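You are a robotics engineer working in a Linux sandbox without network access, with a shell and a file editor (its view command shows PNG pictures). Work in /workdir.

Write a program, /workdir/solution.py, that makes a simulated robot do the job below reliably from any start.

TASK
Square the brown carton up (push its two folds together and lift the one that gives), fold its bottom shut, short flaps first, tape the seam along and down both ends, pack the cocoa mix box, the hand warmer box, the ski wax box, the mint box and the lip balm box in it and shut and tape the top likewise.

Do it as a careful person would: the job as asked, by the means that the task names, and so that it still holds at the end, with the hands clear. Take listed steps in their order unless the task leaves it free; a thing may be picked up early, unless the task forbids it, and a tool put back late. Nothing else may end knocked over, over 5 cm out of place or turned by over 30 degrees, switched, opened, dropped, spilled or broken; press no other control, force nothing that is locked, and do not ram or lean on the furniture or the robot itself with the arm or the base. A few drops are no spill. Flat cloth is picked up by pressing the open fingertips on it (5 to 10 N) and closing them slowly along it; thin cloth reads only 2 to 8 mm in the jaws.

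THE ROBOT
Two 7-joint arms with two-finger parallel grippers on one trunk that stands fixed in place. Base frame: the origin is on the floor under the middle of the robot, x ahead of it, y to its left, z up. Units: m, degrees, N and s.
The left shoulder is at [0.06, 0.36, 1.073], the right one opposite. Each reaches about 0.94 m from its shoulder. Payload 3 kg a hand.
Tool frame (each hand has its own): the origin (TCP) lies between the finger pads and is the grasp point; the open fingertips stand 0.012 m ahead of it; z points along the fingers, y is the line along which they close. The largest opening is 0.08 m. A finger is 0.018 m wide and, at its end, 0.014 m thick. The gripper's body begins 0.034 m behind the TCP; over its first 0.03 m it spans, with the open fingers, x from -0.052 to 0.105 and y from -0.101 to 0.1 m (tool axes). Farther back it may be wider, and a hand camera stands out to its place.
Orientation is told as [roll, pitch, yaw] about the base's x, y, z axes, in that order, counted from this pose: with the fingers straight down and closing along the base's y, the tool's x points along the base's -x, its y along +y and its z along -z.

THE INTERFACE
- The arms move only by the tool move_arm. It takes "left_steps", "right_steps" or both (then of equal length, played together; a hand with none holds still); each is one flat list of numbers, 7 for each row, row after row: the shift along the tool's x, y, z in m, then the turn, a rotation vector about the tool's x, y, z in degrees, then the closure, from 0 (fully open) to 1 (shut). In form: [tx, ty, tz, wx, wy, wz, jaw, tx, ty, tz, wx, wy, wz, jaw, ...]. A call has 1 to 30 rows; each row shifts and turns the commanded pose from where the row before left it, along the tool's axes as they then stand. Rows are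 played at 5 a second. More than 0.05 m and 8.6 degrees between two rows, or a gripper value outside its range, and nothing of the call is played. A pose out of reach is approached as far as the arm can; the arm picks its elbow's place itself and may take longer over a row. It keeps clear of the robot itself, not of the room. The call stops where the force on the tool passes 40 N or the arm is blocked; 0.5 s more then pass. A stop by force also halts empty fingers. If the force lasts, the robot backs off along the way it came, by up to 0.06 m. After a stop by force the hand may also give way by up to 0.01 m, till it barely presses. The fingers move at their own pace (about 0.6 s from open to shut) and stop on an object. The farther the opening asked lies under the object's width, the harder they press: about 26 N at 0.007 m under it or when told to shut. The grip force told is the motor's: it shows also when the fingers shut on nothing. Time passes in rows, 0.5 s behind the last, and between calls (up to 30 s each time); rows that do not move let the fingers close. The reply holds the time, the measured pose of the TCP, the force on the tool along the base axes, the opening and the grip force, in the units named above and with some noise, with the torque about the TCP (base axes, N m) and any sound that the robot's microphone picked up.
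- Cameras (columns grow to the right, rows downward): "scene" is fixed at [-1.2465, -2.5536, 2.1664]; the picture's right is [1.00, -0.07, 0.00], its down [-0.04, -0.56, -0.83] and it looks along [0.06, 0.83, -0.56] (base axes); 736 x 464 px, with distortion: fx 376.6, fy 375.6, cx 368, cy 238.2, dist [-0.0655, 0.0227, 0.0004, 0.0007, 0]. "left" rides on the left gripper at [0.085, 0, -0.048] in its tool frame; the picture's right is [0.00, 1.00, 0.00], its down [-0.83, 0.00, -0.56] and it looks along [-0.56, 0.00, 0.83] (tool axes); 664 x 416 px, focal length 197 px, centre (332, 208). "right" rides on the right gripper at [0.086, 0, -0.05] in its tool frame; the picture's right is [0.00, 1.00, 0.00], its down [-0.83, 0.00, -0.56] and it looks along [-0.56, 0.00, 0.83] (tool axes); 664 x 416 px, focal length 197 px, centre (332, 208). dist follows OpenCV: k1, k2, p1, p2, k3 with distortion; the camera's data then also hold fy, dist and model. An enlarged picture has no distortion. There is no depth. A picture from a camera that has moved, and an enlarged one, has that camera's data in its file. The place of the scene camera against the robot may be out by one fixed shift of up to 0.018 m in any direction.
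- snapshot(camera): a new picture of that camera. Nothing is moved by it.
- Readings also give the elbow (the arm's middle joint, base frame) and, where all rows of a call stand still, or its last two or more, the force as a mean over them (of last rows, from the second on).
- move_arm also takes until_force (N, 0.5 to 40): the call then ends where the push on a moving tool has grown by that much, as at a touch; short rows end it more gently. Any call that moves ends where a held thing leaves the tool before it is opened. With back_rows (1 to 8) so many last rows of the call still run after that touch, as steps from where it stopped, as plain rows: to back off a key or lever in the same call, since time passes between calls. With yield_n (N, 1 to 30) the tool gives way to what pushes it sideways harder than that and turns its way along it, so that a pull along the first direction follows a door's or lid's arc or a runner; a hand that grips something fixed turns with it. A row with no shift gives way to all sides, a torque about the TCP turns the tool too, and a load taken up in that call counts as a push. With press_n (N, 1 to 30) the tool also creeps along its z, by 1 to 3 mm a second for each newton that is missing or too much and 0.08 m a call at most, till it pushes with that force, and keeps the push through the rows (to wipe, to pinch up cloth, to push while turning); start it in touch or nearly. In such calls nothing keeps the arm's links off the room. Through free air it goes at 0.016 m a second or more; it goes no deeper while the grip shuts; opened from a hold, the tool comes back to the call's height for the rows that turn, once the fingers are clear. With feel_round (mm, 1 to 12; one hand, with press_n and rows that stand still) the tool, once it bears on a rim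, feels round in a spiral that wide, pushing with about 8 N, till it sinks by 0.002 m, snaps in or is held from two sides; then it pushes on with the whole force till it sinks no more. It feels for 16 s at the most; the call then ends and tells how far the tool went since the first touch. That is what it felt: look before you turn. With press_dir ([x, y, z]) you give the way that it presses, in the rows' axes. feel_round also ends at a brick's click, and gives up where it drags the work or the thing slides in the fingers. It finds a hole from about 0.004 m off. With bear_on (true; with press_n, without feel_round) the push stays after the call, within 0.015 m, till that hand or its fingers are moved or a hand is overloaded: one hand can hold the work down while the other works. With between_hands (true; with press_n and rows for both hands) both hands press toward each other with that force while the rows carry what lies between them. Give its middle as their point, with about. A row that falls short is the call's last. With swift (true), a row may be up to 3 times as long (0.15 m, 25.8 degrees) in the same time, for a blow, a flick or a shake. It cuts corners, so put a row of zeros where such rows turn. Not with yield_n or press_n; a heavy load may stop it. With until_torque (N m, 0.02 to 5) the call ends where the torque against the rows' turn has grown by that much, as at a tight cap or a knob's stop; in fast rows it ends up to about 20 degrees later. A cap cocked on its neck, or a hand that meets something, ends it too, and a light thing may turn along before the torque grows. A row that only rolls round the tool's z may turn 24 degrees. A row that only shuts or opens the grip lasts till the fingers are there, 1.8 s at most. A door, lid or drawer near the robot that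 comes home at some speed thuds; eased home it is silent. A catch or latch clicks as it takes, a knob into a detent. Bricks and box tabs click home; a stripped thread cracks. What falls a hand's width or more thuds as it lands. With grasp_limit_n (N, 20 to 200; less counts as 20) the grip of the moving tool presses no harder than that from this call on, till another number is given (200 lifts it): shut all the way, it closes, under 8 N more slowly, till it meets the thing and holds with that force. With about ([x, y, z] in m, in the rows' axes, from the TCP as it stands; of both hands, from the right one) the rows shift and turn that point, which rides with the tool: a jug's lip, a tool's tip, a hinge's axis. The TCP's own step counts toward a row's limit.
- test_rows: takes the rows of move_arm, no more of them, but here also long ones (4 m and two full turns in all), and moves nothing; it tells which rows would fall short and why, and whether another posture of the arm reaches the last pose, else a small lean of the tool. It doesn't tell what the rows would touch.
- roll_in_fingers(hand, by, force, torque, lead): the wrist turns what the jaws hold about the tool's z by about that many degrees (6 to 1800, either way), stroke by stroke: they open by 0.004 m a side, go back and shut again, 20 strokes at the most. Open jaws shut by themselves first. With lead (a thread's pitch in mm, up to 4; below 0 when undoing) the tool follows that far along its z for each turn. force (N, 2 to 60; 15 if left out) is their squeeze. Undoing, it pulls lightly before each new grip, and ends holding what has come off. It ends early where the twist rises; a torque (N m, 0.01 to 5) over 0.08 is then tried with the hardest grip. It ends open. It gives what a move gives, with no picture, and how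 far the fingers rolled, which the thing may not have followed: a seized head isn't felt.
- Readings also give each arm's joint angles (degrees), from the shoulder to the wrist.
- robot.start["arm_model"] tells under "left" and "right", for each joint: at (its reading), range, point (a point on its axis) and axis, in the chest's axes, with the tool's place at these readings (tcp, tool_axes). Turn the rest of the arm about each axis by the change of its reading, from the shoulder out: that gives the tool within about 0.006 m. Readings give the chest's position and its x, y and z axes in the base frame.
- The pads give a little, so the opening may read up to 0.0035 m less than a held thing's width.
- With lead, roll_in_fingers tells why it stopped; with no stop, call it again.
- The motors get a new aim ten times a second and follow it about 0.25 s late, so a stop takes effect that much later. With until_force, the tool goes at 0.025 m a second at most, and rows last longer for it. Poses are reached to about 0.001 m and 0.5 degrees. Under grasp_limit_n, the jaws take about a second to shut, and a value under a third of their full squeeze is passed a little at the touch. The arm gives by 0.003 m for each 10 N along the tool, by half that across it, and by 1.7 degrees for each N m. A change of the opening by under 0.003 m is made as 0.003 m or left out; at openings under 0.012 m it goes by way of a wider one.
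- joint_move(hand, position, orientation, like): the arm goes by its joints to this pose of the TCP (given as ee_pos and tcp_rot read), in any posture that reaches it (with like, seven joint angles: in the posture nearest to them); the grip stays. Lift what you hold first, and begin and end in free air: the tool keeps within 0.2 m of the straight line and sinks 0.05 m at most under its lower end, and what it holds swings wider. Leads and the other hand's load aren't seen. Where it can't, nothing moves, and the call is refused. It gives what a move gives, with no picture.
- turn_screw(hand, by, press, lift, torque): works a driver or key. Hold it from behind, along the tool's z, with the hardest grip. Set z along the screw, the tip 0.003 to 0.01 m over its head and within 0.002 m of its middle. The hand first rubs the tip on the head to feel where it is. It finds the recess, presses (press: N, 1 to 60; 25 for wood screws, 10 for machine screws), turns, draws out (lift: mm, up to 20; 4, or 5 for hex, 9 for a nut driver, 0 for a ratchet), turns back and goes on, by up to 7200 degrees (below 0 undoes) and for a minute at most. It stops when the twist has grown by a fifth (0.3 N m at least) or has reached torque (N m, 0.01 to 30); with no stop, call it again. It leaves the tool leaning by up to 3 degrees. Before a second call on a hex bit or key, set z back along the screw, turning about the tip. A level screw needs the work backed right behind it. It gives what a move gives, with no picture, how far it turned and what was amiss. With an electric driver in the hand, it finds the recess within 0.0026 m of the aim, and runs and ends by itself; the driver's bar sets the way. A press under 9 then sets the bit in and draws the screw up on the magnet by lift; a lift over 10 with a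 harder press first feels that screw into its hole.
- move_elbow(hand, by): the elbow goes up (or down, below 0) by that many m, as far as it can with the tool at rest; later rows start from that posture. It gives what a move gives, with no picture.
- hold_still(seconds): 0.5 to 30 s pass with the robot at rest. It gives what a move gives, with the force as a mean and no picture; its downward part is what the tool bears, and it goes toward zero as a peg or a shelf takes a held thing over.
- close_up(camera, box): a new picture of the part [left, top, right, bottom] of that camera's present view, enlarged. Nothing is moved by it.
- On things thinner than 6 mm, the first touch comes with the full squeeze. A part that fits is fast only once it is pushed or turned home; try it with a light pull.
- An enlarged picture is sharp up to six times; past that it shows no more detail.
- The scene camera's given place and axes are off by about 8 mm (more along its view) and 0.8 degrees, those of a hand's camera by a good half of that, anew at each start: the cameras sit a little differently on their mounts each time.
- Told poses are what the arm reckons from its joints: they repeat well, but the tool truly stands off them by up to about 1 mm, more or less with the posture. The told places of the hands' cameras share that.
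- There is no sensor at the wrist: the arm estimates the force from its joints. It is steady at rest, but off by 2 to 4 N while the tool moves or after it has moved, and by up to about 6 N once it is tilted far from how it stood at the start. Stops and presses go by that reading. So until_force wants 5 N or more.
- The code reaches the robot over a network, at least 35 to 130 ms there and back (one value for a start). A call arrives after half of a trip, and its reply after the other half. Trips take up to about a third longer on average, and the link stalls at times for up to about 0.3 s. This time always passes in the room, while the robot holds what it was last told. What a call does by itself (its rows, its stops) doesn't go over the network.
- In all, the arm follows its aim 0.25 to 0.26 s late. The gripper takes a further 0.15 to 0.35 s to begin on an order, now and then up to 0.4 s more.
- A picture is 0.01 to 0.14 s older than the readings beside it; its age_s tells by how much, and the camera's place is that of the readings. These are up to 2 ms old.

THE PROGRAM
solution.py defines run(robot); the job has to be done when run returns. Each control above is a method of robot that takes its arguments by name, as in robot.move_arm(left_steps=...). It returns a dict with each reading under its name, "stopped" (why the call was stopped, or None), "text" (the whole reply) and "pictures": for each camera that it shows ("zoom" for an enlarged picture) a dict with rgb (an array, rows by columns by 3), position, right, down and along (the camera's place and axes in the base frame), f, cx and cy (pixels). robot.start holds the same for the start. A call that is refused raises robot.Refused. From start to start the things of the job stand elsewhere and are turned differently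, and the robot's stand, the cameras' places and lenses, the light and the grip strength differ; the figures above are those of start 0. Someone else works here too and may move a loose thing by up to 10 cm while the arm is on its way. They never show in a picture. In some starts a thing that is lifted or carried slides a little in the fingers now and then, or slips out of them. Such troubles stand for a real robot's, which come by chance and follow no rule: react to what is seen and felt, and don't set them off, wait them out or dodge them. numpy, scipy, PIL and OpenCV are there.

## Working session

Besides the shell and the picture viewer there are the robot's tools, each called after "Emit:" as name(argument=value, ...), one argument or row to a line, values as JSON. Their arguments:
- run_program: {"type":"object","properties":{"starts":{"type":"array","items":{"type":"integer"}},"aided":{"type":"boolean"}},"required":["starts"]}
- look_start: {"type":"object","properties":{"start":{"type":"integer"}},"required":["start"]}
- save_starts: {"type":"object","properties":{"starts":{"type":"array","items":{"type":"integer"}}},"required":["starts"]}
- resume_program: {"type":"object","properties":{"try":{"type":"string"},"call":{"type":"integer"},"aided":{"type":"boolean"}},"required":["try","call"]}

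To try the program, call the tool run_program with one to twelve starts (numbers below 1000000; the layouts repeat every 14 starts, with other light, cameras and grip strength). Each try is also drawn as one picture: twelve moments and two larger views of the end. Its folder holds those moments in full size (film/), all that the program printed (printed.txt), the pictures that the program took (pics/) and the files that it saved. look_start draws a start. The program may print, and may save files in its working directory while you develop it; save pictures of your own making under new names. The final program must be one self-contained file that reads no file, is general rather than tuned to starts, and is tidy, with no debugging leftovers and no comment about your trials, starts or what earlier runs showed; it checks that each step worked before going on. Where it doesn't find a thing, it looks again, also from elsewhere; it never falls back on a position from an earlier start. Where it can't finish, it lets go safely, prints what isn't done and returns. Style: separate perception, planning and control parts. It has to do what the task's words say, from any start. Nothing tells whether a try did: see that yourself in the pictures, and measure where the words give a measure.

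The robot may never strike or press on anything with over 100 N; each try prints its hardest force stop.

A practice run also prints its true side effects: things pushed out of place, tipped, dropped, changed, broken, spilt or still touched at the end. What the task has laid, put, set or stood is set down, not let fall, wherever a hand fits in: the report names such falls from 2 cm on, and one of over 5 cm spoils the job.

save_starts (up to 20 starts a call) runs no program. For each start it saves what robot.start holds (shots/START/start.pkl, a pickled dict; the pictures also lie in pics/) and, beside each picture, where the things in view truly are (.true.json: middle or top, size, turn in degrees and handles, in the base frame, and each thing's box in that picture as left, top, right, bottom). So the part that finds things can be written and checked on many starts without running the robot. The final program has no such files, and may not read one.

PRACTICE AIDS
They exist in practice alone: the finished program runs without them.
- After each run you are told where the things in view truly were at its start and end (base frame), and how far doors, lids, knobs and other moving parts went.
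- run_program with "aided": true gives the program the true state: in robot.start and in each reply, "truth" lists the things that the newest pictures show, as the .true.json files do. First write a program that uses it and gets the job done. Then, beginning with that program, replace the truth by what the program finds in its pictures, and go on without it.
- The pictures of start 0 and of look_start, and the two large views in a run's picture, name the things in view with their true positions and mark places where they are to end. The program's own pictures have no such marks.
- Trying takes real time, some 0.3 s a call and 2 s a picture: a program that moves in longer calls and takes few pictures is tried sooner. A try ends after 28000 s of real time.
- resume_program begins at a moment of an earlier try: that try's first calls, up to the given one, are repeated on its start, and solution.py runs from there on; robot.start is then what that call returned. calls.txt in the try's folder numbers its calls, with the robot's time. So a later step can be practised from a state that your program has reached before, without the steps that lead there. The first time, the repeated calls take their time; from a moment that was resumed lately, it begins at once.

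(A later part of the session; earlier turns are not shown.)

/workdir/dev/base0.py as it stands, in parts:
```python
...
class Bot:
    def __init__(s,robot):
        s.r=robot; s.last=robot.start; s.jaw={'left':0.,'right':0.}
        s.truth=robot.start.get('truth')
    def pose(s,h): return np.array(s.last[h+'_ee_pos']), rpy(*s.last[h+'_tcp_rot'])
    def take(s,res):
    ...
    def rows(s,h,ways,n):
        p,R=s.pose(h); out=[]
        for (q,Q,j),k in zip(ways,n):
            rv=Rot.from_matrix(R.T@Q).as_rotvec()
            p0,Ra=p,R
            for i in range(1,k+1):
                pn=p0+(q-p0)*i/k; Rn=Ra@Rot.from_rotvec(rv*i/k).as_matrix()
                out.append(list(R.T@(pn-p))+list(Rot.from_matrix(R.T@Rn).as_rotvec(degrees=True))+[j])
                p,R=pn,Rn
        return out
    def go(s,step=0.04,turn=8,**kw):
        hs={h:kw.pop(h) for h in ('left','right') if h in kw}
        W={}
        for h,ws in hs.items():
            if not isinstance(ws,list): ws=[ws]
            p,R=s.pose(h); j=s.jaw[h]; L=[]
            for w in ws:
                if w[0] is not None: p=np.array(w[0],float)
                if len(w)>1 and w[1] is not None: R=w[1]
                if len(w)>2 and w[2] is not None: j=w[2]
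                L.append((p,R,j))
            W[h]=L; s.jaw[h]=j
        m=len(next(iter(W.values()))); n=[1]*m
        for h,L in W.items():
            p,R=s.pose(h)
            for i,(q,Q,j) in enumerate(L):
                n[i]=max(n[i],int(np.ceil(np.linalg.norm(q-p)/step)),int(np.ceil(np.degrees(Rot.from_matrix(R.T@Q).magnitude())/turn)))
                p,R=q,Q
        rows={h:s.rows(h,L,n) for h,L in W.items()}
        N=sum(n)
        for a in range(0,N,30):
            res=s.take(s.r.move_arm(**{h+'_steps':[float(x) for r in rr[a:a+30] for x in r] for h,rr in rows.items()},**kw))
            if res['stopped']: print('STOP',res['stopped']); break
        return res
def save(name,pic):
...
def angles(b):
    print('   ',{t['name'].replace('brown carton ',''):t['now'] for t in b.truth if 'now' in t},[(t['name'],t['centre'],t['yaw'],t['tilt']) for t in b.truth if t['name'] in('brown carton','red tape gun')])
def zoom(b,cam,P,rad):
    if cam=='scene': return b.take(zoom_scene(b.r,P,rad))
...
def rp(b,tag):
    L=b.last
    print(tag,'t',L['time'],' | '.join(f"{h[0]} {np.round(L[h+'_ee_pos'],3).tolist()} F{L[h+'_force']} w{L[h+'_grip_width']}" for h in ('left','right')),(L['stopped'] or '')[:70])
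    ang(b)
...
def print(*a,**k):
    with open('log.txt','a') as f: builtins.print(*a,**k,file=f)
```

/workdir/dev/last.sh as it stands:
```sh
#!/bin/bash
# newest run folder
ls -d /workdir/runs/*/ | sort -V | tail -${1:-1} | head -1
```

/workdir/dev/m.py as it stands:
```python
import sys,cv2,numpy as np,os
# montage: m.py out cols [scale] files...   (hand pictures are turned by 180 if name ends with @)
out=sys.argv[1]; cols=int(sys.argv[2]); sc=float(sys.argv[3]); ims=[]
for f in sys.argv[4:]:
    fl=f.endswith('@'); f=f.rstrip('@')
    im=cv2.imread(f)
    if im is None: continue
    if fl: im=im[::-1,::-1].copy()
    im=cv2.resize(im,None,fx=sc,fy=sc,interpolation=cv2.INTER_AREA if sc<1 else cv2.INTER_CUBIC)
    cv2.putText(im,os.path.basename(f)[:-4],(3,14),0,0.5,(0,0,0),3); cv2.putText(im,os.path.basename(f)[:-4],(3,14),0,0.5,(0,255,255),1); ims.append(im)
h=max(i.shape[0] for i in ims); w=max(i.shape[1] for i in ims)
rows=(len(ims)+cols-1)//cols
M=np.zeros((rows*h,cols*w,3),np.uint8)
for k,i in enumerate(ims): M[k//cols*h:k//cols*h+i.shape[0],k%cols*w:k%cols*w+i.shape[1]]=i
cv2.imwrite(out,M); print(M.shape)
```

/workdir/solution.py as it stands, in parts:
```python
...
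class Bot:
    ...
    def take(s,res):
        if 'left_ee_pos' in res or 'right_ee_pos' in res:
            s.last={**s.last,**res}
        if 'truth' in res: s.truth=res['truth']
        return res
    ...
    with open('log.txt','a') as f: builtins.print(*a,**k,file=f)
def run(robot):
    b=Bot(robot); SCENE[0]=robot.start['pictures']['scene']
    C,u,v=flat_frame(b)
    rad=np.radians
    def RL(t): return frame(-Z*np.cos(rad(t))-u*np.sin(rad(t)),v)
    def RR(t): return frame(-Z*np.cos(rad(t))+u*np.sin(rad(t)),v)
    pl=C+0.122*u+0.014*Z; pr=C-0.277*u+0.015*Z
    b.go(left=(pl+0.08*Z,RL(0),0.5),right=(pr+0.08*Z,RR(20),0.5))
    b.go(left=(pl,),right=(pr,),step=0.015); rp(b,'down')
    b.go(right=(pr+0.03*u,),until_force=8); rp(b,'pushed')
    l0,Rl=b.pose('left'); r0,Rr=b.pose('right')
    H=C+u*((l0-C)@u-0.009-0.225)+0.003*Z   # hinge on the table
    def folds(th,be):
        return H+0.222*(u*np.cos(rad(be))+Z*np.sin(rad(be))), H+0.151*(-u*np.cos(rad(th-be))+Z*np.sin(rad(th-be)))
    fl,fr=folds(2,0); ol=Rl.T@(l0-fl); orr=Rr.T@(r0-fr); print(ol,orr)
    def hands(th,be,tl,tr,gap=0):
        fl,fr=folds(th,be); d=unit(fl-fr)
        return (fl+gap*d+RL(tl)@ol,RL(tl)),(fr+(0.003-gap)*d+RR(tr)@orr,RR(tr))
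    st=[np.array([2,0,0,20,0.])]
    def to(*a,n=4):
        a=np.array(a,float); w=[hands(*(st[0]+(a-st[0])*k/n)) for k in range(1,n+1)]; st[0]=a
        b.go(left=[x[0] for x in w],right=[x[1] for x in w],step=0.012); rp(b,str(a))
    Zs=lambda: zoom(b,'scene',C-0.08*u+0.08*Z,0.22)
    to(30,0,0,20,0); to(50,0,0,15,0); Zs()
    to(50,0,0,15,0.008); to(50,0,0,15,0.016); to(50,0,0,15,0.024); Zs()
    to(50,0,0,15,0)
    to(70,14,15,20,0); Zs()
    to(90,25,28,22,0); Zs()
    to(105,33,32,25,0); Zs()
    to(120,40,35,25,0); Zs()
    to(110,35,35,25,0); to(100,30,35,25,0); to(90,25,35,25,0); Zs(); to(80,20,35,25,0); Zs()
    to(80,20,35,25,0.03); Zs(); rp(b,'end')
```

View /workdir/v/a.png

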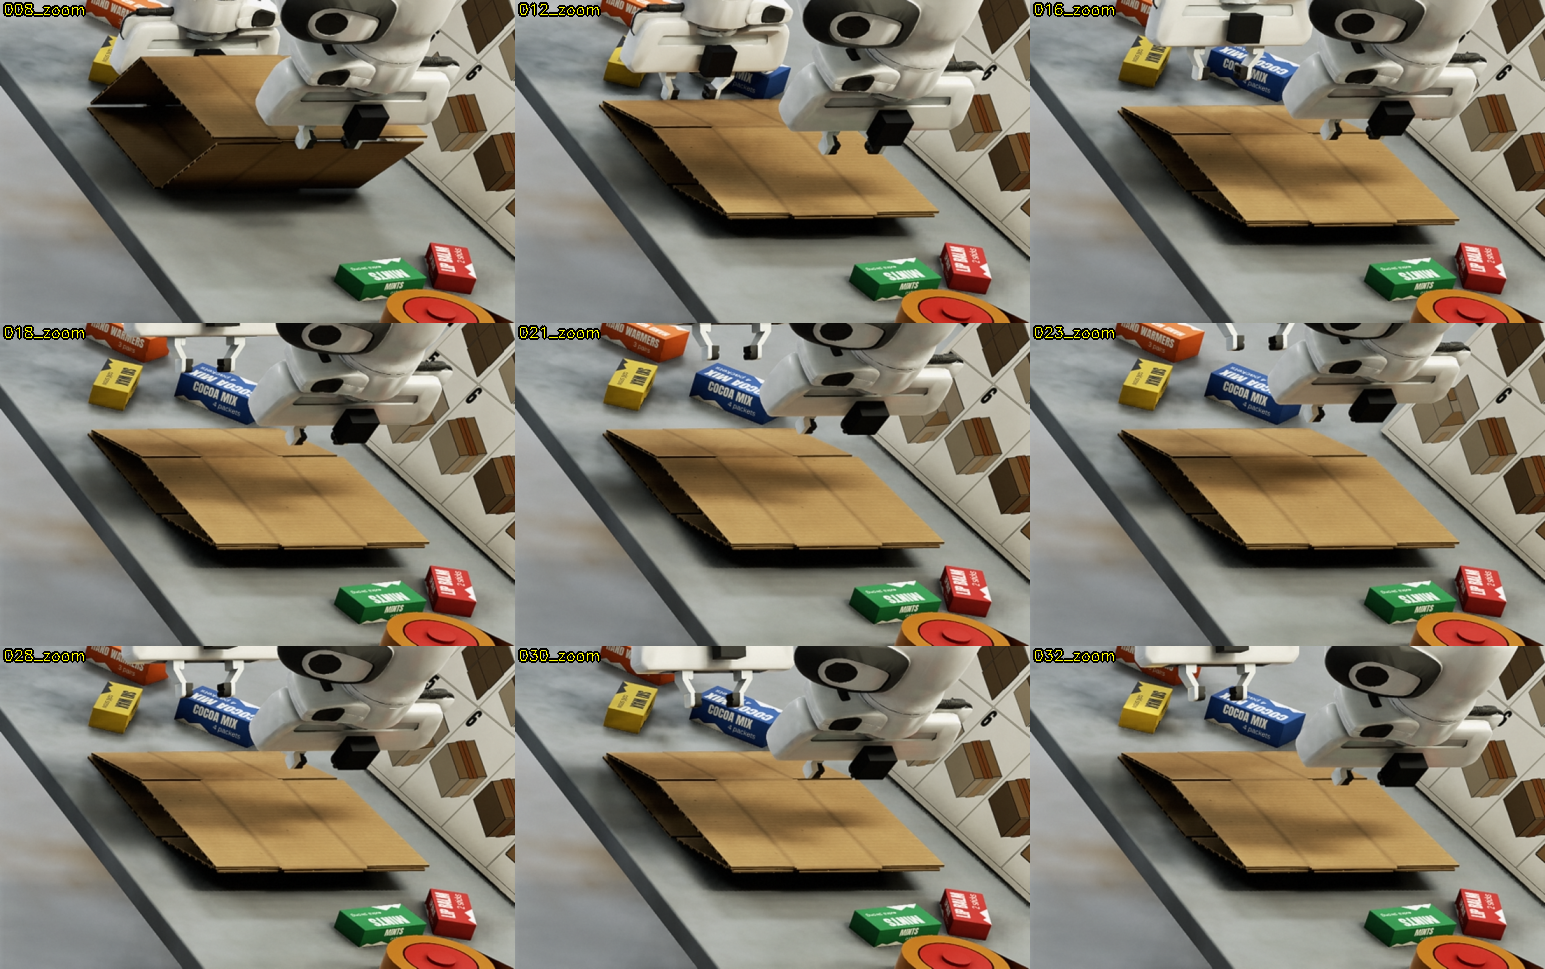

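```bash
cd /workdir; python3 - <<'E'
s=open('dev/base0.py').read()
s=s.replace("""        s.truth=robot.start.get('truth')
    def pose(s,h):""","""        s.truth=robot.start.get('truth'); s.cmd={h:s.pose(h) for h in s.jaw}
        for h in s.jaw: s.jaw[h]=1.0 if s.last[h+'_grasp_force']>5 else float(np.clip(1-s.last[h+'_grip_width']/0.08,0,1))
    def sync(s,*hs):
        for h in hs or s.jaw: s.cmd[h]=s.pose(h)
    def pose(s,h):""")
s=s.replace("p,R=s.pose(h); out=[]","p,R=s.cmd[h]; out=[]").replace("p,R=s.pose(h); j=s.jaw[h]","p,R=s.cmd[h]; j=s.jaw[h]").replace("""            p,R=s.pose(h)
            for i,(q,Q,j)""","""            p,R=s.cmd[h]
            for i,(q,Q,j)""")
s=s.replace("""            if res['stopped']: print('STOP',res['stopped']); break
""","""            if res['stopped']: break
        for h,L in W.items():
            s.cmd[h]=L[-1][:2]
            if res['stopped'] or 'press_n' in kw: s.sync(h)
            elif np.linalg.norm(s.pose(h)[0]-L[-1][0])>0.02: print('SHORT',h,L[-1][0],s.pose(h)[0],[l for l in res['text'].split('\\n') if not l.startswith(('left_','right_','chest','time'))]); s.sync(h)
""")
s=s.replace("for t in b.truth if 'now' in t}\n    print('     ',dict","for t in b.truth if 'now' in t and abs(t['now'])>0.3}\n    print('     ',dict")
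open('dev/base0.py','w').write(s)
s=open('solution.py').read(); s=s[s.index('def run(robot)'):]
s=s.replace("    to(50,0,0,15,0.008); to(50,0,0,15,0.016); to(50,0,0,15,0.024); Zs()\n    to(50,0,0,15,0)\n","")
s=s.replace("rp(b,str(a))","rp(b,str(a.tolist()))")
open('solution.py','w').write(open('dev/base0.py').read()+s)
E
cat > dev/show.sh <<'E'
#!/bin/bash
cd /workdir; P=$(dev/last.sh); echo $P; cat $P/log.txt $P/printed.txt | cut -c1-${W:-260}
python3 dev/m.py v/a.png ${1:-3} ${2:-0.7} $(ls $P/pics/*.png | grep -v 000_ | sort )
E
chmod +x dev/show.sh
```

```text
(no output)
```

Emit:
run_program(
  starts=[5],
  aided=true,
)

```text
start 5: the program ran to its end; ended at 26 s after 22 calls; force stops 0; side effects: none; picture: runs/009_start5/film.png
truly, at the start (base frame, m): brown carton middle [0.722, -0.046, 0.742], turned -89.0 degrees; cocoa mix box middle [0.803, 0.141, 0.758], turned 126.0 degrees; brown carton inside top [0.678, -0.047, 0.818], turned -89.0 degrees; hand warmer box middle [0.748, 0.326, 0.758], turned 120.0 degrees; ski wax box middle [0.673, 0.176, 0.754], turned -122.0 degrees; mint box middle [0.762, -0.386, 0.752], turned -169.0 degrees; lip balm box middle [0.857, -0.359, 0.751], turned 71.0 degrees; brown carton back bottom flap middle [0.637, -0.198, 0.751], turned to 0.0 degrees (shut 90.0, open 0.0); brown carton back wall middle [0.725, -0.196, 0.751], turned to 178.0 degrees (shut 90.0, open 0.0); brown carton back top flap middle [0.814, -0.194, 0.751], turned to 0.0 degrees (shut 90.0, open 0.0); brown carton front bottom flap middle [0.634, -0.048, 0.742], turned to 0.0 degrees (shut 90.0, open 0.0); brown carton left bottom flap middle [0.637, -0.013, 0.748], turned to 0.0 degrees (shut 90.0, open 0.0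); brown carton left wall middle [0.722, -0.011, 0.748], turned to 2.0 degrees (shut 90.0, open 0.0); brown carton left top flap middle [0.807, -0.01, 0.748], turned to 0.0 degrees (shut 90.0, open 0.0); brown carton front top flap middle [0.811, -0.045, 0.742], turned to 0.0 degrees (shut 90.0, open 0.0); red tape gun middle [0.712, -0.542, 0.769], turned 4.0 degrees
truly, at the end (base frame, m): brown carton middle [0.723, -0.038, 0.742], turned -89.0 degrees; cocoa mix box middle [0.803, 0.141, 0.758], turned 126.0 degrees; brown carton inside top [0.678, -0.039, 0.818], turned -89.0 degrees; hand warmer box middle [0.748, 0.326, 0.758], turned 120.0 degrees; ski wax box middle [0.673, 0.176, 0.754], turned -122.0 degrees; mint box middle [0.762, -0.386, 0.752], turned -169.0 degrees; lip balm box middle [0.857, -0.359, 0.751], turned 71.0 degrees; brown carton left wall middle [0.722, -0.003, 0.748], turned to 2.0 degrees (shut 90.0, open 0.0); brown carton right wall middle [0.727, -0.223, 0.744], turned to 2.0 degrees (shut 90.0, open 0.0); brown carton left top flap middle [0.807, -0.001, 0.748], turned to 0.0 degrees (shut 90.0, open 0.0); brown carton left bottom flap middle [0.637, -0.005, 0.748], turned to 0.0 degrees (shut 90.0, open 0.0); brown carton back wall middle [0.726, -0.188, 0.751], turned to 178.0 degrees (shut 90.0, open 0.0); brown carton right bottom flap middle [0.642, -0.225, 0.744], turned to -0.0 degrees (shut 90.0, open 0.0); brown carton right top flap middle [0.812, -0.221, 0.744], turned to -0.0 degrees (shut 90.0, open 0.0); brown carton back bottom flap middle [0.637, -0.19, 0.751], turned to 0.0 degrees (shut 90.0, open 0.0); brown carton back top flap middle [0.815, -0.186, 0.751], turned to 0.0 degrees (shut 90.0, open 0.0)
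truly, parts that move: brown carton back bottom flap turns from 90 (shut) to 0 (open) degrees: 0 at the start, 0 to 0 on the way, 0 at the end; brown carton back wall turns from 90 (shut) to 0 (open) degrees: 178 at the start, 178 to 178 on the way, 178 at the end; brown carton back top flap turns from 90 (shut) to 0 (open) degrees: 0 at the start, 0 to 0 on the way, 0 at the end; brown carton front bottom flap turns from 90 (shut) to 0 (open) degrees: 0 at the start, 0 to 0 on the way, 0 at the end; brown carton left bottom flap turns from 90 (shut) to 0 (open) degrees: 0 at the start, 0 to 0 on the way, 0 at the end; brown carton left wall turns from 90 (shut) to 0 (open) degrees: 2 at the start, 2 to 2 on the way, 2 at the end; brown carton left top flap turns from 90 (shut) to 0 (open) degrees: 0 at the start, 0 to 0 on the way, 0 at the end; brown carton front top flap turns from 90 (shut) to 0 (open) degrees: 0 at the start, 0 to 0 on the way, 0 at the end
```

```bash
/workdir/dev/show.sh
```

```text
/workdir/runs/009_start5/
down t 6.2 l [0.721, 0.076, 0.755] F[-2.1, -0.9, 0.9] w0.0399 | r [0.728, -0.323, 0.756] F[0.4, -1.0, -0.1] w0.0399 
      {'back wall': 178.0, 'left wall': 2.0} [([0.722, -0.046, 0.742], -89.0, 0), ([0.678, -0.047, 0.818], -89.0, None)]
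pushed t 7.8 l [0.721, 0.08, 0.755] F[-0.6, 1.2, 1.6] w0.0399 | r [0.728, -0.31, 0.755] F[0.2, -0.8, -0.6] w0.0399 stopped in row 1 (right hand): the force on the tool changed by as muc
      {'back wall': 178.0, 'left wall': 2.0} [([0.723, -0.039, 0.742], -89.0, 0), ([0.679, -0.04, 0.819], -89.0, None)]
[ 0.01209981  0.00048587 -0.01159756] [-0.0023243   0.00048134 -0.00842435]
[30.0, 0.0, 0.0, 20.0, 0.0] t 10.0 l [0.721, 0.083, 0.755] F[-0.6, -1.1, 1.8] w0.0399 | r [0.727, -0.288, 0.825] F[0.9, -0.9, 0.9] w0.0399 
      {'back wall': 178.0, 'left wall': 2.0} [([0.723, -0.038, 0.742], -89.0, 0), ([0.678, -0.039, 0.818], -89.0, None)]
[50.0, 0.0, 0.0, 15.0, 0.0] t 12.1 l [0.721, 0.083, 0.755] F[-0.4, -1.7, 1.5] w0.0399 | r [0.726, -0.254, 0.865] F[-0.8, -1.2, -0.5] w0.0399 
      {'back wall': 178.0, 'left wall': 2.0} [([0.723, -0.038, 0.742], -89.0, 0), ([0.678, -0.039, 0.818], -89.0, None)]
[70.0, 14.0, 15.0, 20.0, 0.0] t 14.4 l [0.722, 0.08, 0.806] F[-1.1, 0.0, 0.0] w0.0399 | r [0.726, -0.241, 0.874] F[1.7, -1.4, -0.6] w0.0399 
      {'back wall': 178.0, 'left wall': 2.0, 'right wall': 2.0} [([0.723, -0.038, 0.742], -89.0, 0), ([0.678, -0.039, 0.818], -89.0, None)]
[90.0, 25.0, 28.0, 22.0, 0.0] t 16.0 l [0.722, 0.067, 0.842] F[-0.6, 1.1, -1.1] w0.0399 | r [0.726, -0.222, 0.886] F[0.1, -0.4, -0.1] w0.0399 
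      {'back wall': 178.0, 'left wall': 2.0, 'right wall': 2.0} [([0.723, -0.038, 0.742], -89.0, 0), ([0.678, -0.039, 0.818], -89.0, None)]
[105.0, 33.0, 32.0, 25.0, 0.0] t 17.4 l [0.723, 0.051, 0.868] F[-2.1, 0.8, -1.0] w0.0399 | r [0.726, -0.204, 0.893] F[0.9, -0.9, -0.4] w0.0399 
      {'back wall': 178.0, 'left wall': 2.0, 'right wall': 2.0} [([0.723, -0.038, 0.742], -89.0, 0), ([0.678, -0.039, 0.818], -89.0, None)]
[120.0, 40.0, 35.0, 25.0, 0.0] t 18.8 l [0.723, 0.036, 0.889] F[-1.9, -0.1, -0.4] w0.0399 | r [0.726, -0.184, 0.898] F[0.9, -2.9, -1.8] w0.0399 
      {'back wall': 178.0, 'left wall': 2.0, 'right wall': 2.0} [([0.723, -0.038, 0.742], -89.0, 0), ([0.678, -0.039, 0.818], -89.0, None)]
[110.0, 35.0, 35.0, 25.0, 0.0] t 20.2 l [0.723, 0.047, 0.873] F[-1.8, -1.7, 1.6] w0.0399 | r [0.726, -0.197, 0.895] F[0.7, -1.5, 1.0] w0.0399 
      {'back wall': 178.0, 'left wall': 2.0, 'right wall': 2.0} [([0.723, -0.038, 0.742], -89.0, 0), ([0.678, -0.039, 0.818], -89.0, None)]
[100.0, 30.0, 35.0, 25.0, 0.0] t 21.6 l [0.723, 0.058, 0.857] F[-2.5, -0.9, 1.2] w0.0399 | r [0.726, -0.209, 0.891] F[1.6, -0.5, -0.1] w0.0399 
      {'back wall': 178.0, 'left wall': 2.0, 'right wall': 2.0} [([0.723, -0.038, 0.742], -89.0, 0), ([0.678, -0.039, 0.818], -89.0, None)]
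[90.0, 25.0, 35.0, 25.0, 0.0] t 22.9 l [0.722, 0.067, 0.84] F[-2.2, -0.6, 2.6] w0.0399 | r [0.726, -0.222, 0.886] F[1.2, -1.4, -0.7] w0.0399 
      {'back wall': 178.0, 'left wall': 2.0, 'right wall': 2.0} [([0.723, -0.038, 0.742], -89.0, 0), ([0.678, -0.039, 0.818], -89.0, None)]
[80.0, 20.0, 35.0, 25.0, 0.0] t 24.3 l [0.722, 0.074, 0.822] F[-2.1, -0.3, 1.2] w0.0399 | r [0.726, -0.233, 0.879] F[0.3, -1.3, -1.4] w0.0399 
      {'back wall': 178.0, 'left wall': 2.0, 'right wall': 2.0} [([0.723, -0.038, 0.742], -89.0, 0), ([0.678, -0.039, 0.818], -89.0, None)]
[80.0, 20.0, 35.0, 25.0, 0.03] t 25.7 l [0.721, 0.104, 0.817] F[-1.8, -0.6, 1.0] w0.0399 | r [0.726, -0.263, 0.885] F[0.1, 0.2, -1.4] w0.0399 
      {'back wall': 178.0, 'left wall': 2.0, 'right wall': 2.0} [([0.723, -0.038, 0.742], -89.0, 0), ([0.678, -0.039, 0.818], -89.0, None)]
end t 25.7 l [0.721, 0.104, 0.817] F[-1.8, -0.6, 1.0] w0.0399 | r [0.726, -0.263, 0.885] F[0.1, 0.2, -1.4] w0.0399 
      {'back wall': 178.0, 'left wall': 2.0, 'right wall': 2.0} [([0.723, -0.038, 0.742], -89.0, 0), ([0.678, -0.039, 0.818], -89.0, None)]
(969, 1545, 3)
```

View /workdir/v/a.png

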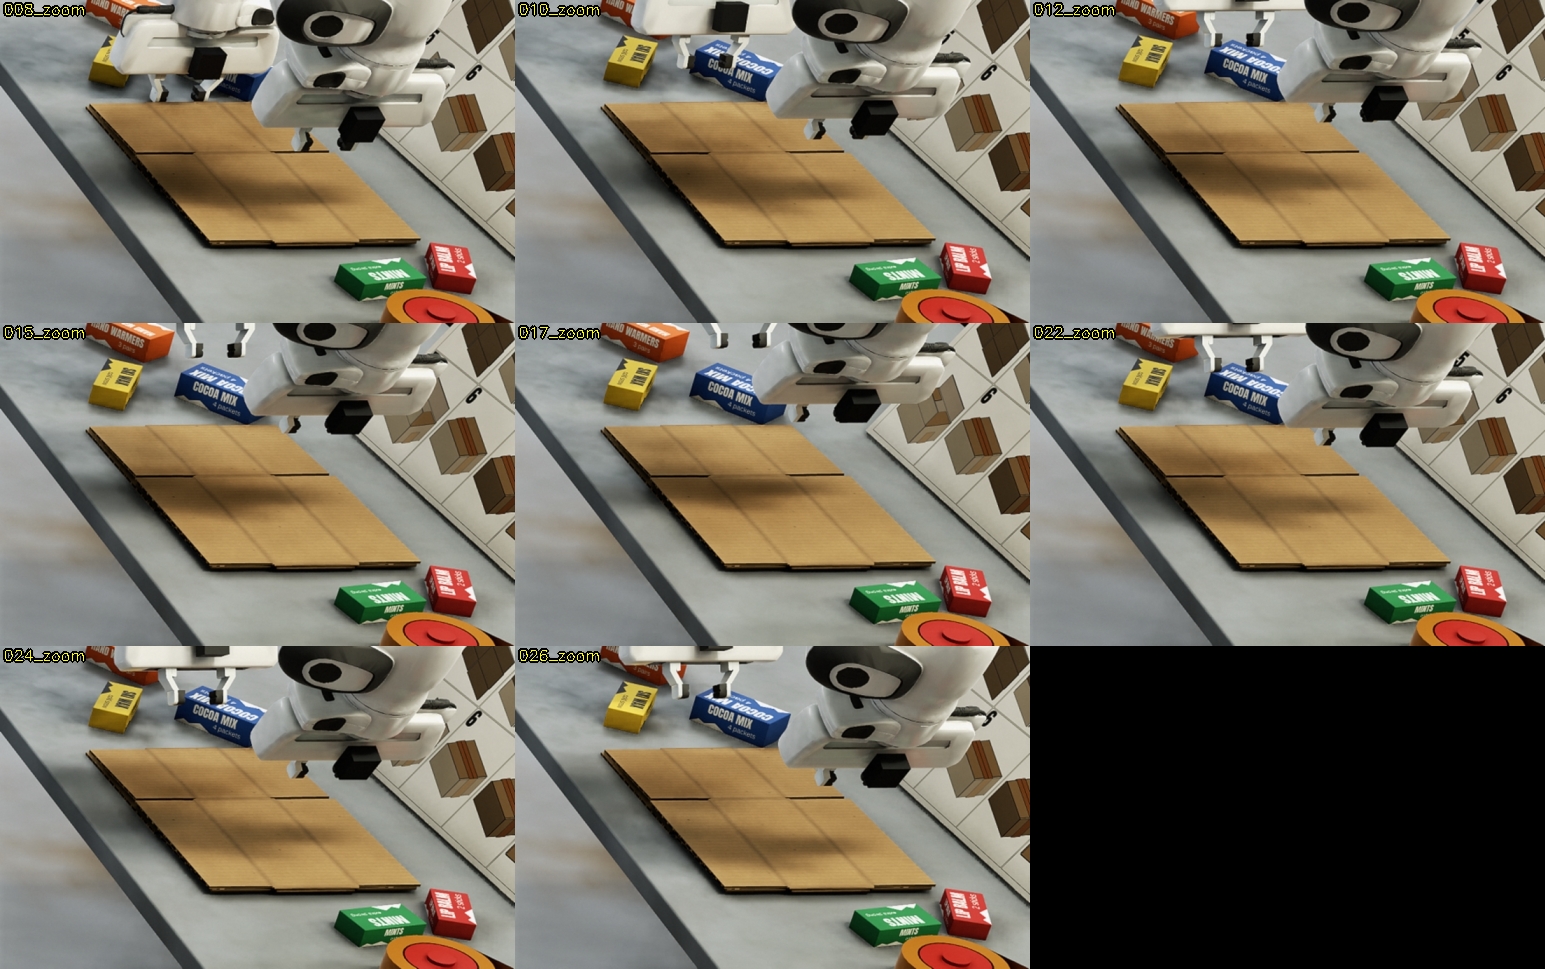

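```bash
cd /workdir; python3 - <<'E'
s=open('solution.py').read()
s=s.replace("l0,Rl=b.pose('left')","l0,Rl=b.cmd['left']")
s=s.replace("to(30,0,0,20,0); to(50,0,0,15,0); Zs()","to(2,0,0,20,-0.005,n=2); to(15,0,0,20,-0.006);to(30,0,0,20,-0.006); to(50,0,0,15,-0.004); Zs()")
open('solution.py','w').write(s)
E
```

```text
(no output)
```

Emit:
run_program(
  starts=[5],
  aided=true,
)

```text
start 5: the program ran to its end; ended at 27 s after 24 calls; force stops 0; side effects: none; picture: runs/010_start5/film.png
truly, at the start (base frame, m): brown carton middle [0.722, -0.046, 0.742], turned -89.0 degrees; cocoa mix box middle [0.803, 0.141, 0.758], turned 126.0 degrees; brown carton inside top [0.678, -0.047, 0.818], turned -89.0 degrees; hand warmer box middle [0.748, 0.326, 0.758], turned 120.0 degrees; ski wax box middle [0.673, 0.176, 0.754], turned -122.0 degrees; mint box middle [0.762, -0.386, 0.752], turned -169.0 degrees; lip balm box middle [0.857, -0.359, 0.751], turned 71.0 degrees; brown carton back bottom flap middle [0.637, -0.198, 0.751], turned to 0.0 degrees (shut 90.0, open 0.0); brown carton back wall middle [0.725, -0.196, 0.751], turned to 178.0 degrees (shut 90.0, open 0.0); brown carton back top flap middle [0.814, -0.194, 0.751], turned to 0.0 degrees (shut 90.0, open 0.0); brown carton front bottom flap middle [0.634, -0.048, 0.742], turned to 0.0 degrees (shut 90.0, open 0.0); brown carton left bottom flap middle [0.637, -0.013, 0.748], turned to 0.0 degrees (shut 90.0, open 0.0); brown carton left wall middle [0.722, -0.011, 0.748], turned to 2.0 degrees (shut 90.0, open 0.0); brown carton left top flap middle [0.807, -0.01, 0.748], turned to 0.0 degrees (shut 90.0, open 0.0); brown carton front top flap middle [0.811,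 -0.045, 0.742], turned to 0.0 degrees (shut 90.0, open 0.0); red tape gun middle [0.712, -0.542, 0.769], turned 4.0 degrees
truly, at the end (base frame, m): brown carton middle [0.723, -0.035, 0.742], turned -89.0 degrees; cocoa mix box middle [0.803, 0.141, 0.758], turned 126.0 degrees; brown carton inside top [0.678, -0.036, 0.818], turned -89.0 degrees; hand warmer box middle [0.748, 0.326, 0.758], turned 120.0 degrees; ski wax box middle [0.673, 0.176, 0.754], turned -122.0 degrees; mint box middle [0.762, -0.386, 0.752], turned -169.0 degrees; lip balm box middle [0.857, -0.359, 0.751], turned 71.0 degrees; brown carton left wall middle [0.722, 0.039, 0.81], turned to 59.9 degrees (shut 90.0, open 0.0); brown carton left bottom flap middle [0.637, 0.037, 0.81], turned to 0.0 degrees (shut 90.0, open 0.0); brown carton left top flap middle [0.807, 0.04, 0.81], turned to 0.0 degrees (shut 90.0, open 0.0); brown carton right wall middle [0.725, -0.184, 0.808], turned to 59.9 degrees (shut 90.0, open 0.0); brown carton right bottom flap middle [0.64, -0.186, 0.807], turned to 0.0 degrees (shut 90.0, open 0.0); brown carton right top flap middle [0.81, -0.183, 0.807], turned to 0.0 degrees (shut 90.0, open 0.0); brown carton back wall middle [0.724, -0.11, 0.875], turned to 120.1 degrees (shut 90.0, open 0.0); brown carton back bottom flap middle [0.635, -0.112, 0.875], turned to 0.0 degrees (shut 90.0, open 0.0); brown carton back top flap middle [0.813, -0.109, 0.875], turned to 0.0 degrees (shut 90.0, open 0.0)
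truly, parts that move: brown carton back bottom flap turns from 90 (shut) to 0 (open) degrees: 0 at the start, 0 to 0 on the way, 0 at the end; brown carton back wall turns from 90 (shut) to 0 (open) degrees: 178 at the start, 57.2 to 178 on the way, 120.1 at the end; brown carton back top flap turns from 90 (shut) to 0 (open) degrees: 0 at the start, 0 to 0 on the way, 0 at the end; brown carton front bottom flap turns from 90 (shut) to 0 (open) degrees: 0 at the start, 0 to 0 on the way, 0 at the end; brown carton left bottom flap turns from 90 (shut) to 0 (open) degrees: 0 at the start, 0 to 0 on the way, 0 at the end; brown carton left wall turns from 90 (shut) to 0 (open) degrees: 2 at the start, 2 to 122.8 on the way, 59.9 at the end; brown carton left top flap turns from 90 (shut) to 0 (open) degrees: 0 at the start, 0 to 0 on the way, 0 at the end; brown carton front top flap turns from 90 (shut) to 0 (open) degrees: 0 at the start, 0 to 0 on the way, 0 at the end
```

```bash
/workdir/dev/show.sh
```

```text
/workdir/runs/010_start5/
down t 6.2 l [0.721, 0.076, 0.755] F[-2.1, -0.9, 0.9] w0.0399 | r [0.728, -0.323, 0.756] F[0.4, -1.0, -0.1] w0.0399 
      {'back wall': 178.0, 'left wall': 2.0} [([0.722, -0.046, 0.742], -89.0, 0), ([0.678, -0.047, 0.818], -89.0, None)]
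pushed t 7.8 l [0.721, 0.08, 0.755] F[-0.6, 1.2, 1.6] w0.0399 | r [0.728, -0.31, 0.755] F[0.2, -0.8, -0.6] w0.0399 stopped in row 1 (right hand): the force on the tool changed by as muc
      {'back wall': 178.0, 'left wall': 2.0} [([0.723, -0.039, 0.742], -89.0, 0), ([0.679, -0.04, 0.819], -89.0, None)]
[ 1.20000000e-02  5.58585319e-18 -1.10000000e-02] [ 0.00137453  0.00049507 -0.0070854 ]
[2.0, 0.0, 0.0, 20.0, -0.005] t 8.8 l [0.722, 0.08, 0.755] F[-2.7, 9.6, 2.7] w0.0403 | r [0.727, -0.309, 0.756] F[1.1, -13.1, -0.7] w0.0399 
      {'back wall': 178.0, 'left wall': 2.0} [([0.724, -0.038, 0.742], -89.0, 0), ([0.68, -0.039, 0.818], -89.0, None)]
[15.0, 0.0, 0.0, 20.0, -0.006] t 10.1 l [0.723, 0.081, 0.755] F[-2.9, 10.7, 2.6] w0.0403 | r [0.728, -0.304, 0.79] F[0.8, -14.3, 1.5] w0.0399 
      {'back wall': 165.5, 'left wall': 14.5} [([0.725, -0.038, 0.742], -89.0, 0), ([0.68, -0.039, 0.818], -89.0, None)]
[30.0, 0.0, 0.0, 20.0, -0.006] t 11.5 l [0.722, 0.081, 0.755] F[-2.0, 11.5, -0.6] w0.0403 | r [0.729, -0.289, 0.827] F[1.2, -14.0, 4.2] w0.0399 
      {'back wall': 150.1, 'left wall': 29.9} [([0.724, -0.038, 0.742], -89.0, 0), ([0.679, -0.039, 0.818], -89.0, None)]
[50.0, 0.0, 0.0, 15.0, -0.004] t 13.6 l [0.722, 0.082, 0.754] F[-1.8, 10.1, 0.1] w0.0403 | r [0.728, -0.256, 0.868] F[1.8, -11.1, 6.7] w0.0399 
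      {'back wall': 130.1, 'left wall': 49.9} [([0.724, -0.039, 0.742], -89.0, 0), ([0.679, -0.04, 0.819], -89.0, None)]
[70.0, 14.0, 15.0, 20.0, 0.0] t 15.8 l [0.722, 0.077, 0.804] F[-2.6, 2.6, 0.1] w0.0399 | r [0.727, -0.244, 0.877] F[0.1, -5.2, 2.1] w0.0399 
      {'back wall': 110.0, 'left wall': 70.0, 'right wall': 70.0} [([0.724, -0.042, 0.768], -89.0, 14), ([0.68, -0.061, 0.843], -89.0, None)]
[90.0, 25.0, 28.0, 22.0, 0.0] t 17.2 l [0.722, 0.063, 0.842] F[-2.7, 2.7, -1.6] w0.0399 | r [0.726, -0.223, 0.889] F[1.7, -4.4, 2.9] w0.0399 
      {'back wall': 88.7, 'left wall': 91.3, 'right wall': 91.3} [([0.724, -0.05, 0.789], -89.0, 25), ([0.68, -0.083, 0.858], -89.0, None)]
[105.0, 33.0, 32.0, 25.0, 0.0] t 18.6 l [0.722, 0.048, 0.868] F[-2.9, 2.9, 0.3] w0.0399 | r [0.726, -0.205, 0.895] F[1.3, -4.4, 2.2] w0.0403 
      {'back wall': 73.0, 'left wall': 107.0, 'right wall': 107.0} [([0.724, -0.058, 0.802], -89.0, 33), ([0.68, -0.101, 0.866], -89.0, None)]
[120.0, 40.0, 35.0, 25.0, 0.0] t 20.0 l [0.723, 0.032, 0.888] F[-3.3, 1.9, -0.8] w0.0399 | r [0.726, -0.184, 0.9] F[0.8, -3.5, 2.6] w0.0403 
      {'back wall': 57.2, 'left wall': 122.8, 'right wall': 122.8} [([0.724, -0.066, 0.812], -89.0, 40), ([0.68, -0.116, 0.871], -89.0, None)]
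[110.0, 35.0, 35.0, 25.0, 0.0] t 21.4 l [0.722, 0.044, 0.873] F[-2.0, 1.6, 2.5] w0.0399 | r [0.726, -0.198, 0.897] F[1.9, -1.7, 2.8] w0.0399 
      {'back wall': 67.9, 'left wall': 112.1, 'right wall': 112.1} [([0.724, -0.06, 0.805], -89.0, 35), ([0.68, -0.105, 0.867], -89.0, None)]
[100.0, 30.0, 35.0, 25.0, 0.0] t 22.7 l [0.722, 0.054, 0.857] F[-2.5, 3.1, 3.1] w0.0399 | r [0.726, -0.21, 0.893] F[-0.5, -3.6, 2.7] w0.0399 
      {'back wall': 78.0, 'left wall': 102.0, 'right wall': 102.0} [([0.724, -0.055, 0.797], -89.0, 30), ([0.68, -0.094, 0.863], -89.0, None)]
[90.0, 25.0, 35.0, 25.0, 0.0] t 24.1 l [0.722, 0.064, 0.84] F[-1.8, 2.4, 1.6] w0.0399 | r [0.727, -0.223, 0.888] F[-0.2, -3.8, 3.2] w0.0403 
      {'back wall': 88.5, 'left wall': 91.5, 'right wall': 91.5} [([0.724, -0.05, 0.788], -89.0, 25), ([0.68, -0.083, 0.858], -89.0, None)]
[80.0, 20.0, 35.0, 25.0, 0.0] t 25.5 l [0.721, 0.071, 0.822] F[-3.3, 2.8, 1.4] w0.0399 | r [0.727, -0.235, 0.882] F[0.9, -2.9, 4.4] w0.0403 
      {'back wall': 98.9, 'left wall': 81.1, 'right wall': 81.1} [([0.724, -0.046, 0.779], -89.0, 20), ([0.68, -0.073, 0.851], -89.0, None)]
[80.0, 20.0, 35.0, 25.0, 0.03] t 26.9 l [0.721, 0.1, 0.817] F[-2.8, -0.6, 1.1] w0.0399 | r [0.726, -0.264, 0.885] F[0.3, -0.7, -0.2] w0.0399 
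      {'back wall': 120.1, 'left wall': 59.9, 'right wall': 59.9} [([0.723, -0.035, 0.742], -89.0, 0), ([0.678, -0.036, 0.818], -89.0, None)]
end t 26.9 l [0.721, 0.1, 0.817] F[-2.8, -0.6, 1.1] w0.0399 | r [0.726, -0.264, 0.885] F[0.3, -0.7, -0.2] w0.0399 
      {'back wall': 120.1, 'left wall': 59.9, 'right wall': 59.9} [([0.723, -0.035, 0.742], -89.0, 0), ([0.678, -0.036, 0.818], -89.0, None)]
(969, 1545, 3)
```

View /workdir/v/a.png

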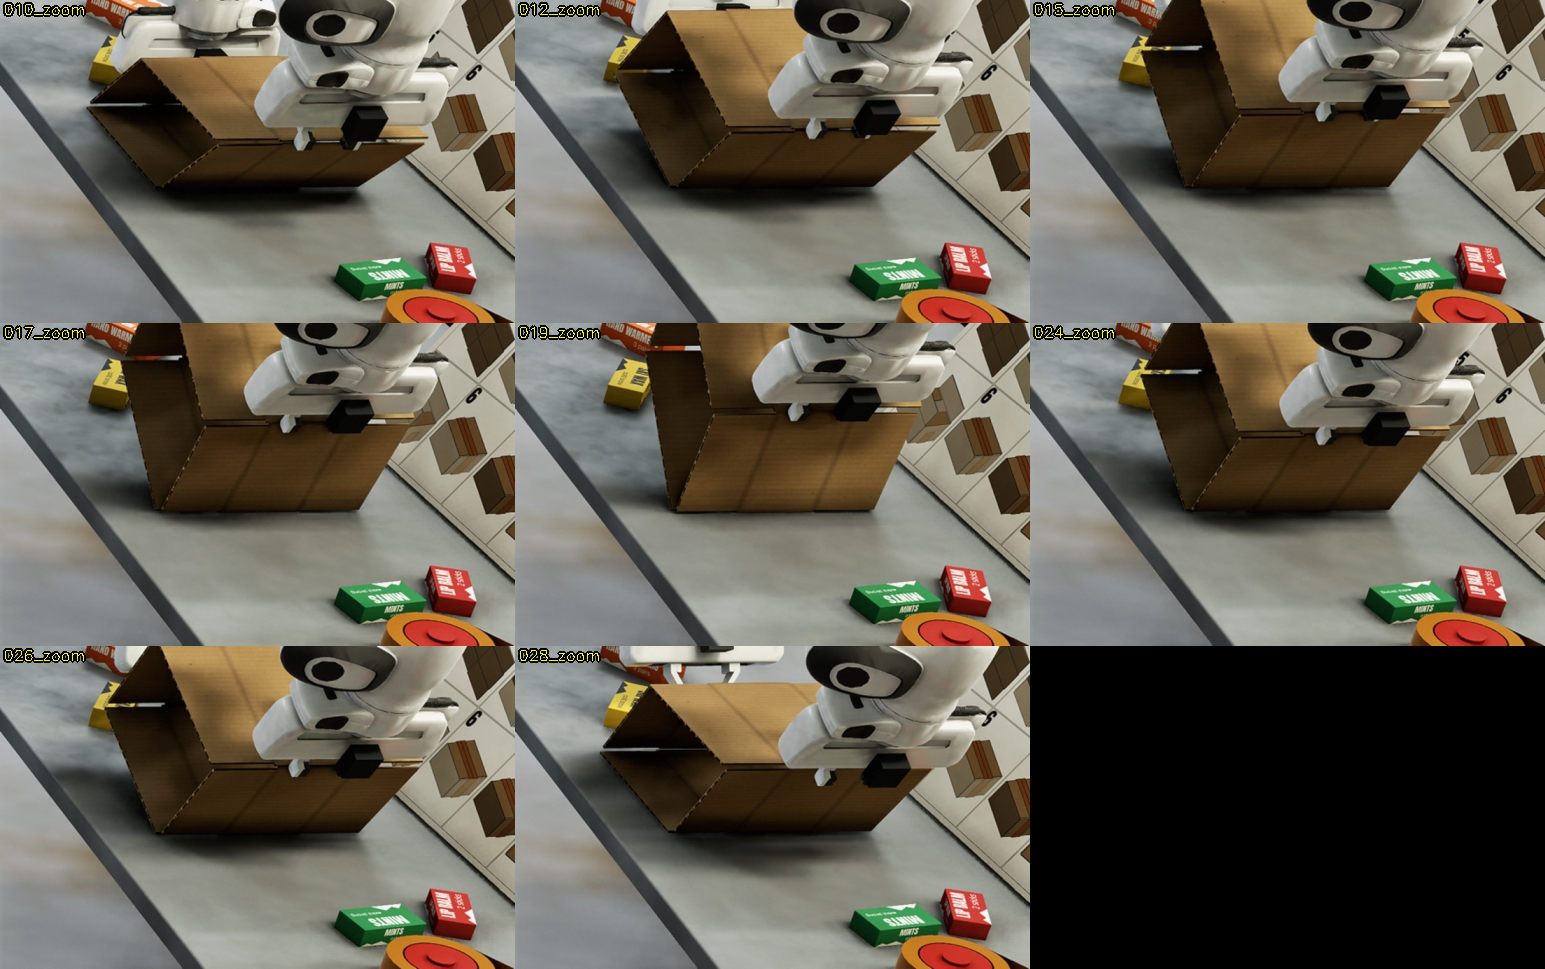

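```bash
cd /workdir; python3 - <<'E'
s=open('solution.py').read()
i=s.index("    to(2,0,0,20,-0.005,n=2)")
s=s[:i]+"""    to(2,0,0,20,-0.005,n=2); to(15,0,0,20,-0.006);to(30,0,0,20,-0.006); to(50,0,0,15,-0.004)
    to(70,14,15,20,0); to(90,25,28,22,0); to(120,40,35,25,0)
    if C[1]<-0.04:
        b.take(robot.hold_still(seconds=30))
    else:
        to(135,50,45,35,0); Zs(); to(145,58,55,45,0); Zs(); to(152,62,60,50,0); Zs(); to(145,58,55,45,0); to(135,50,45,35,0); to(120,40,35,25,0)
    to(110,35,35,25,0); to(100,30,35,25,0); to(90,25,35,25,0); Zs(); to(80,20,35,25,0)
    to(80,20,35,25,0.03); Zs(); rp(b,'end')
    b.take(robot.hold_still(seconds=10)); rp(b,'end')
"""
open('solution.py','w').write(s)
E
```

```text
(no output)
```

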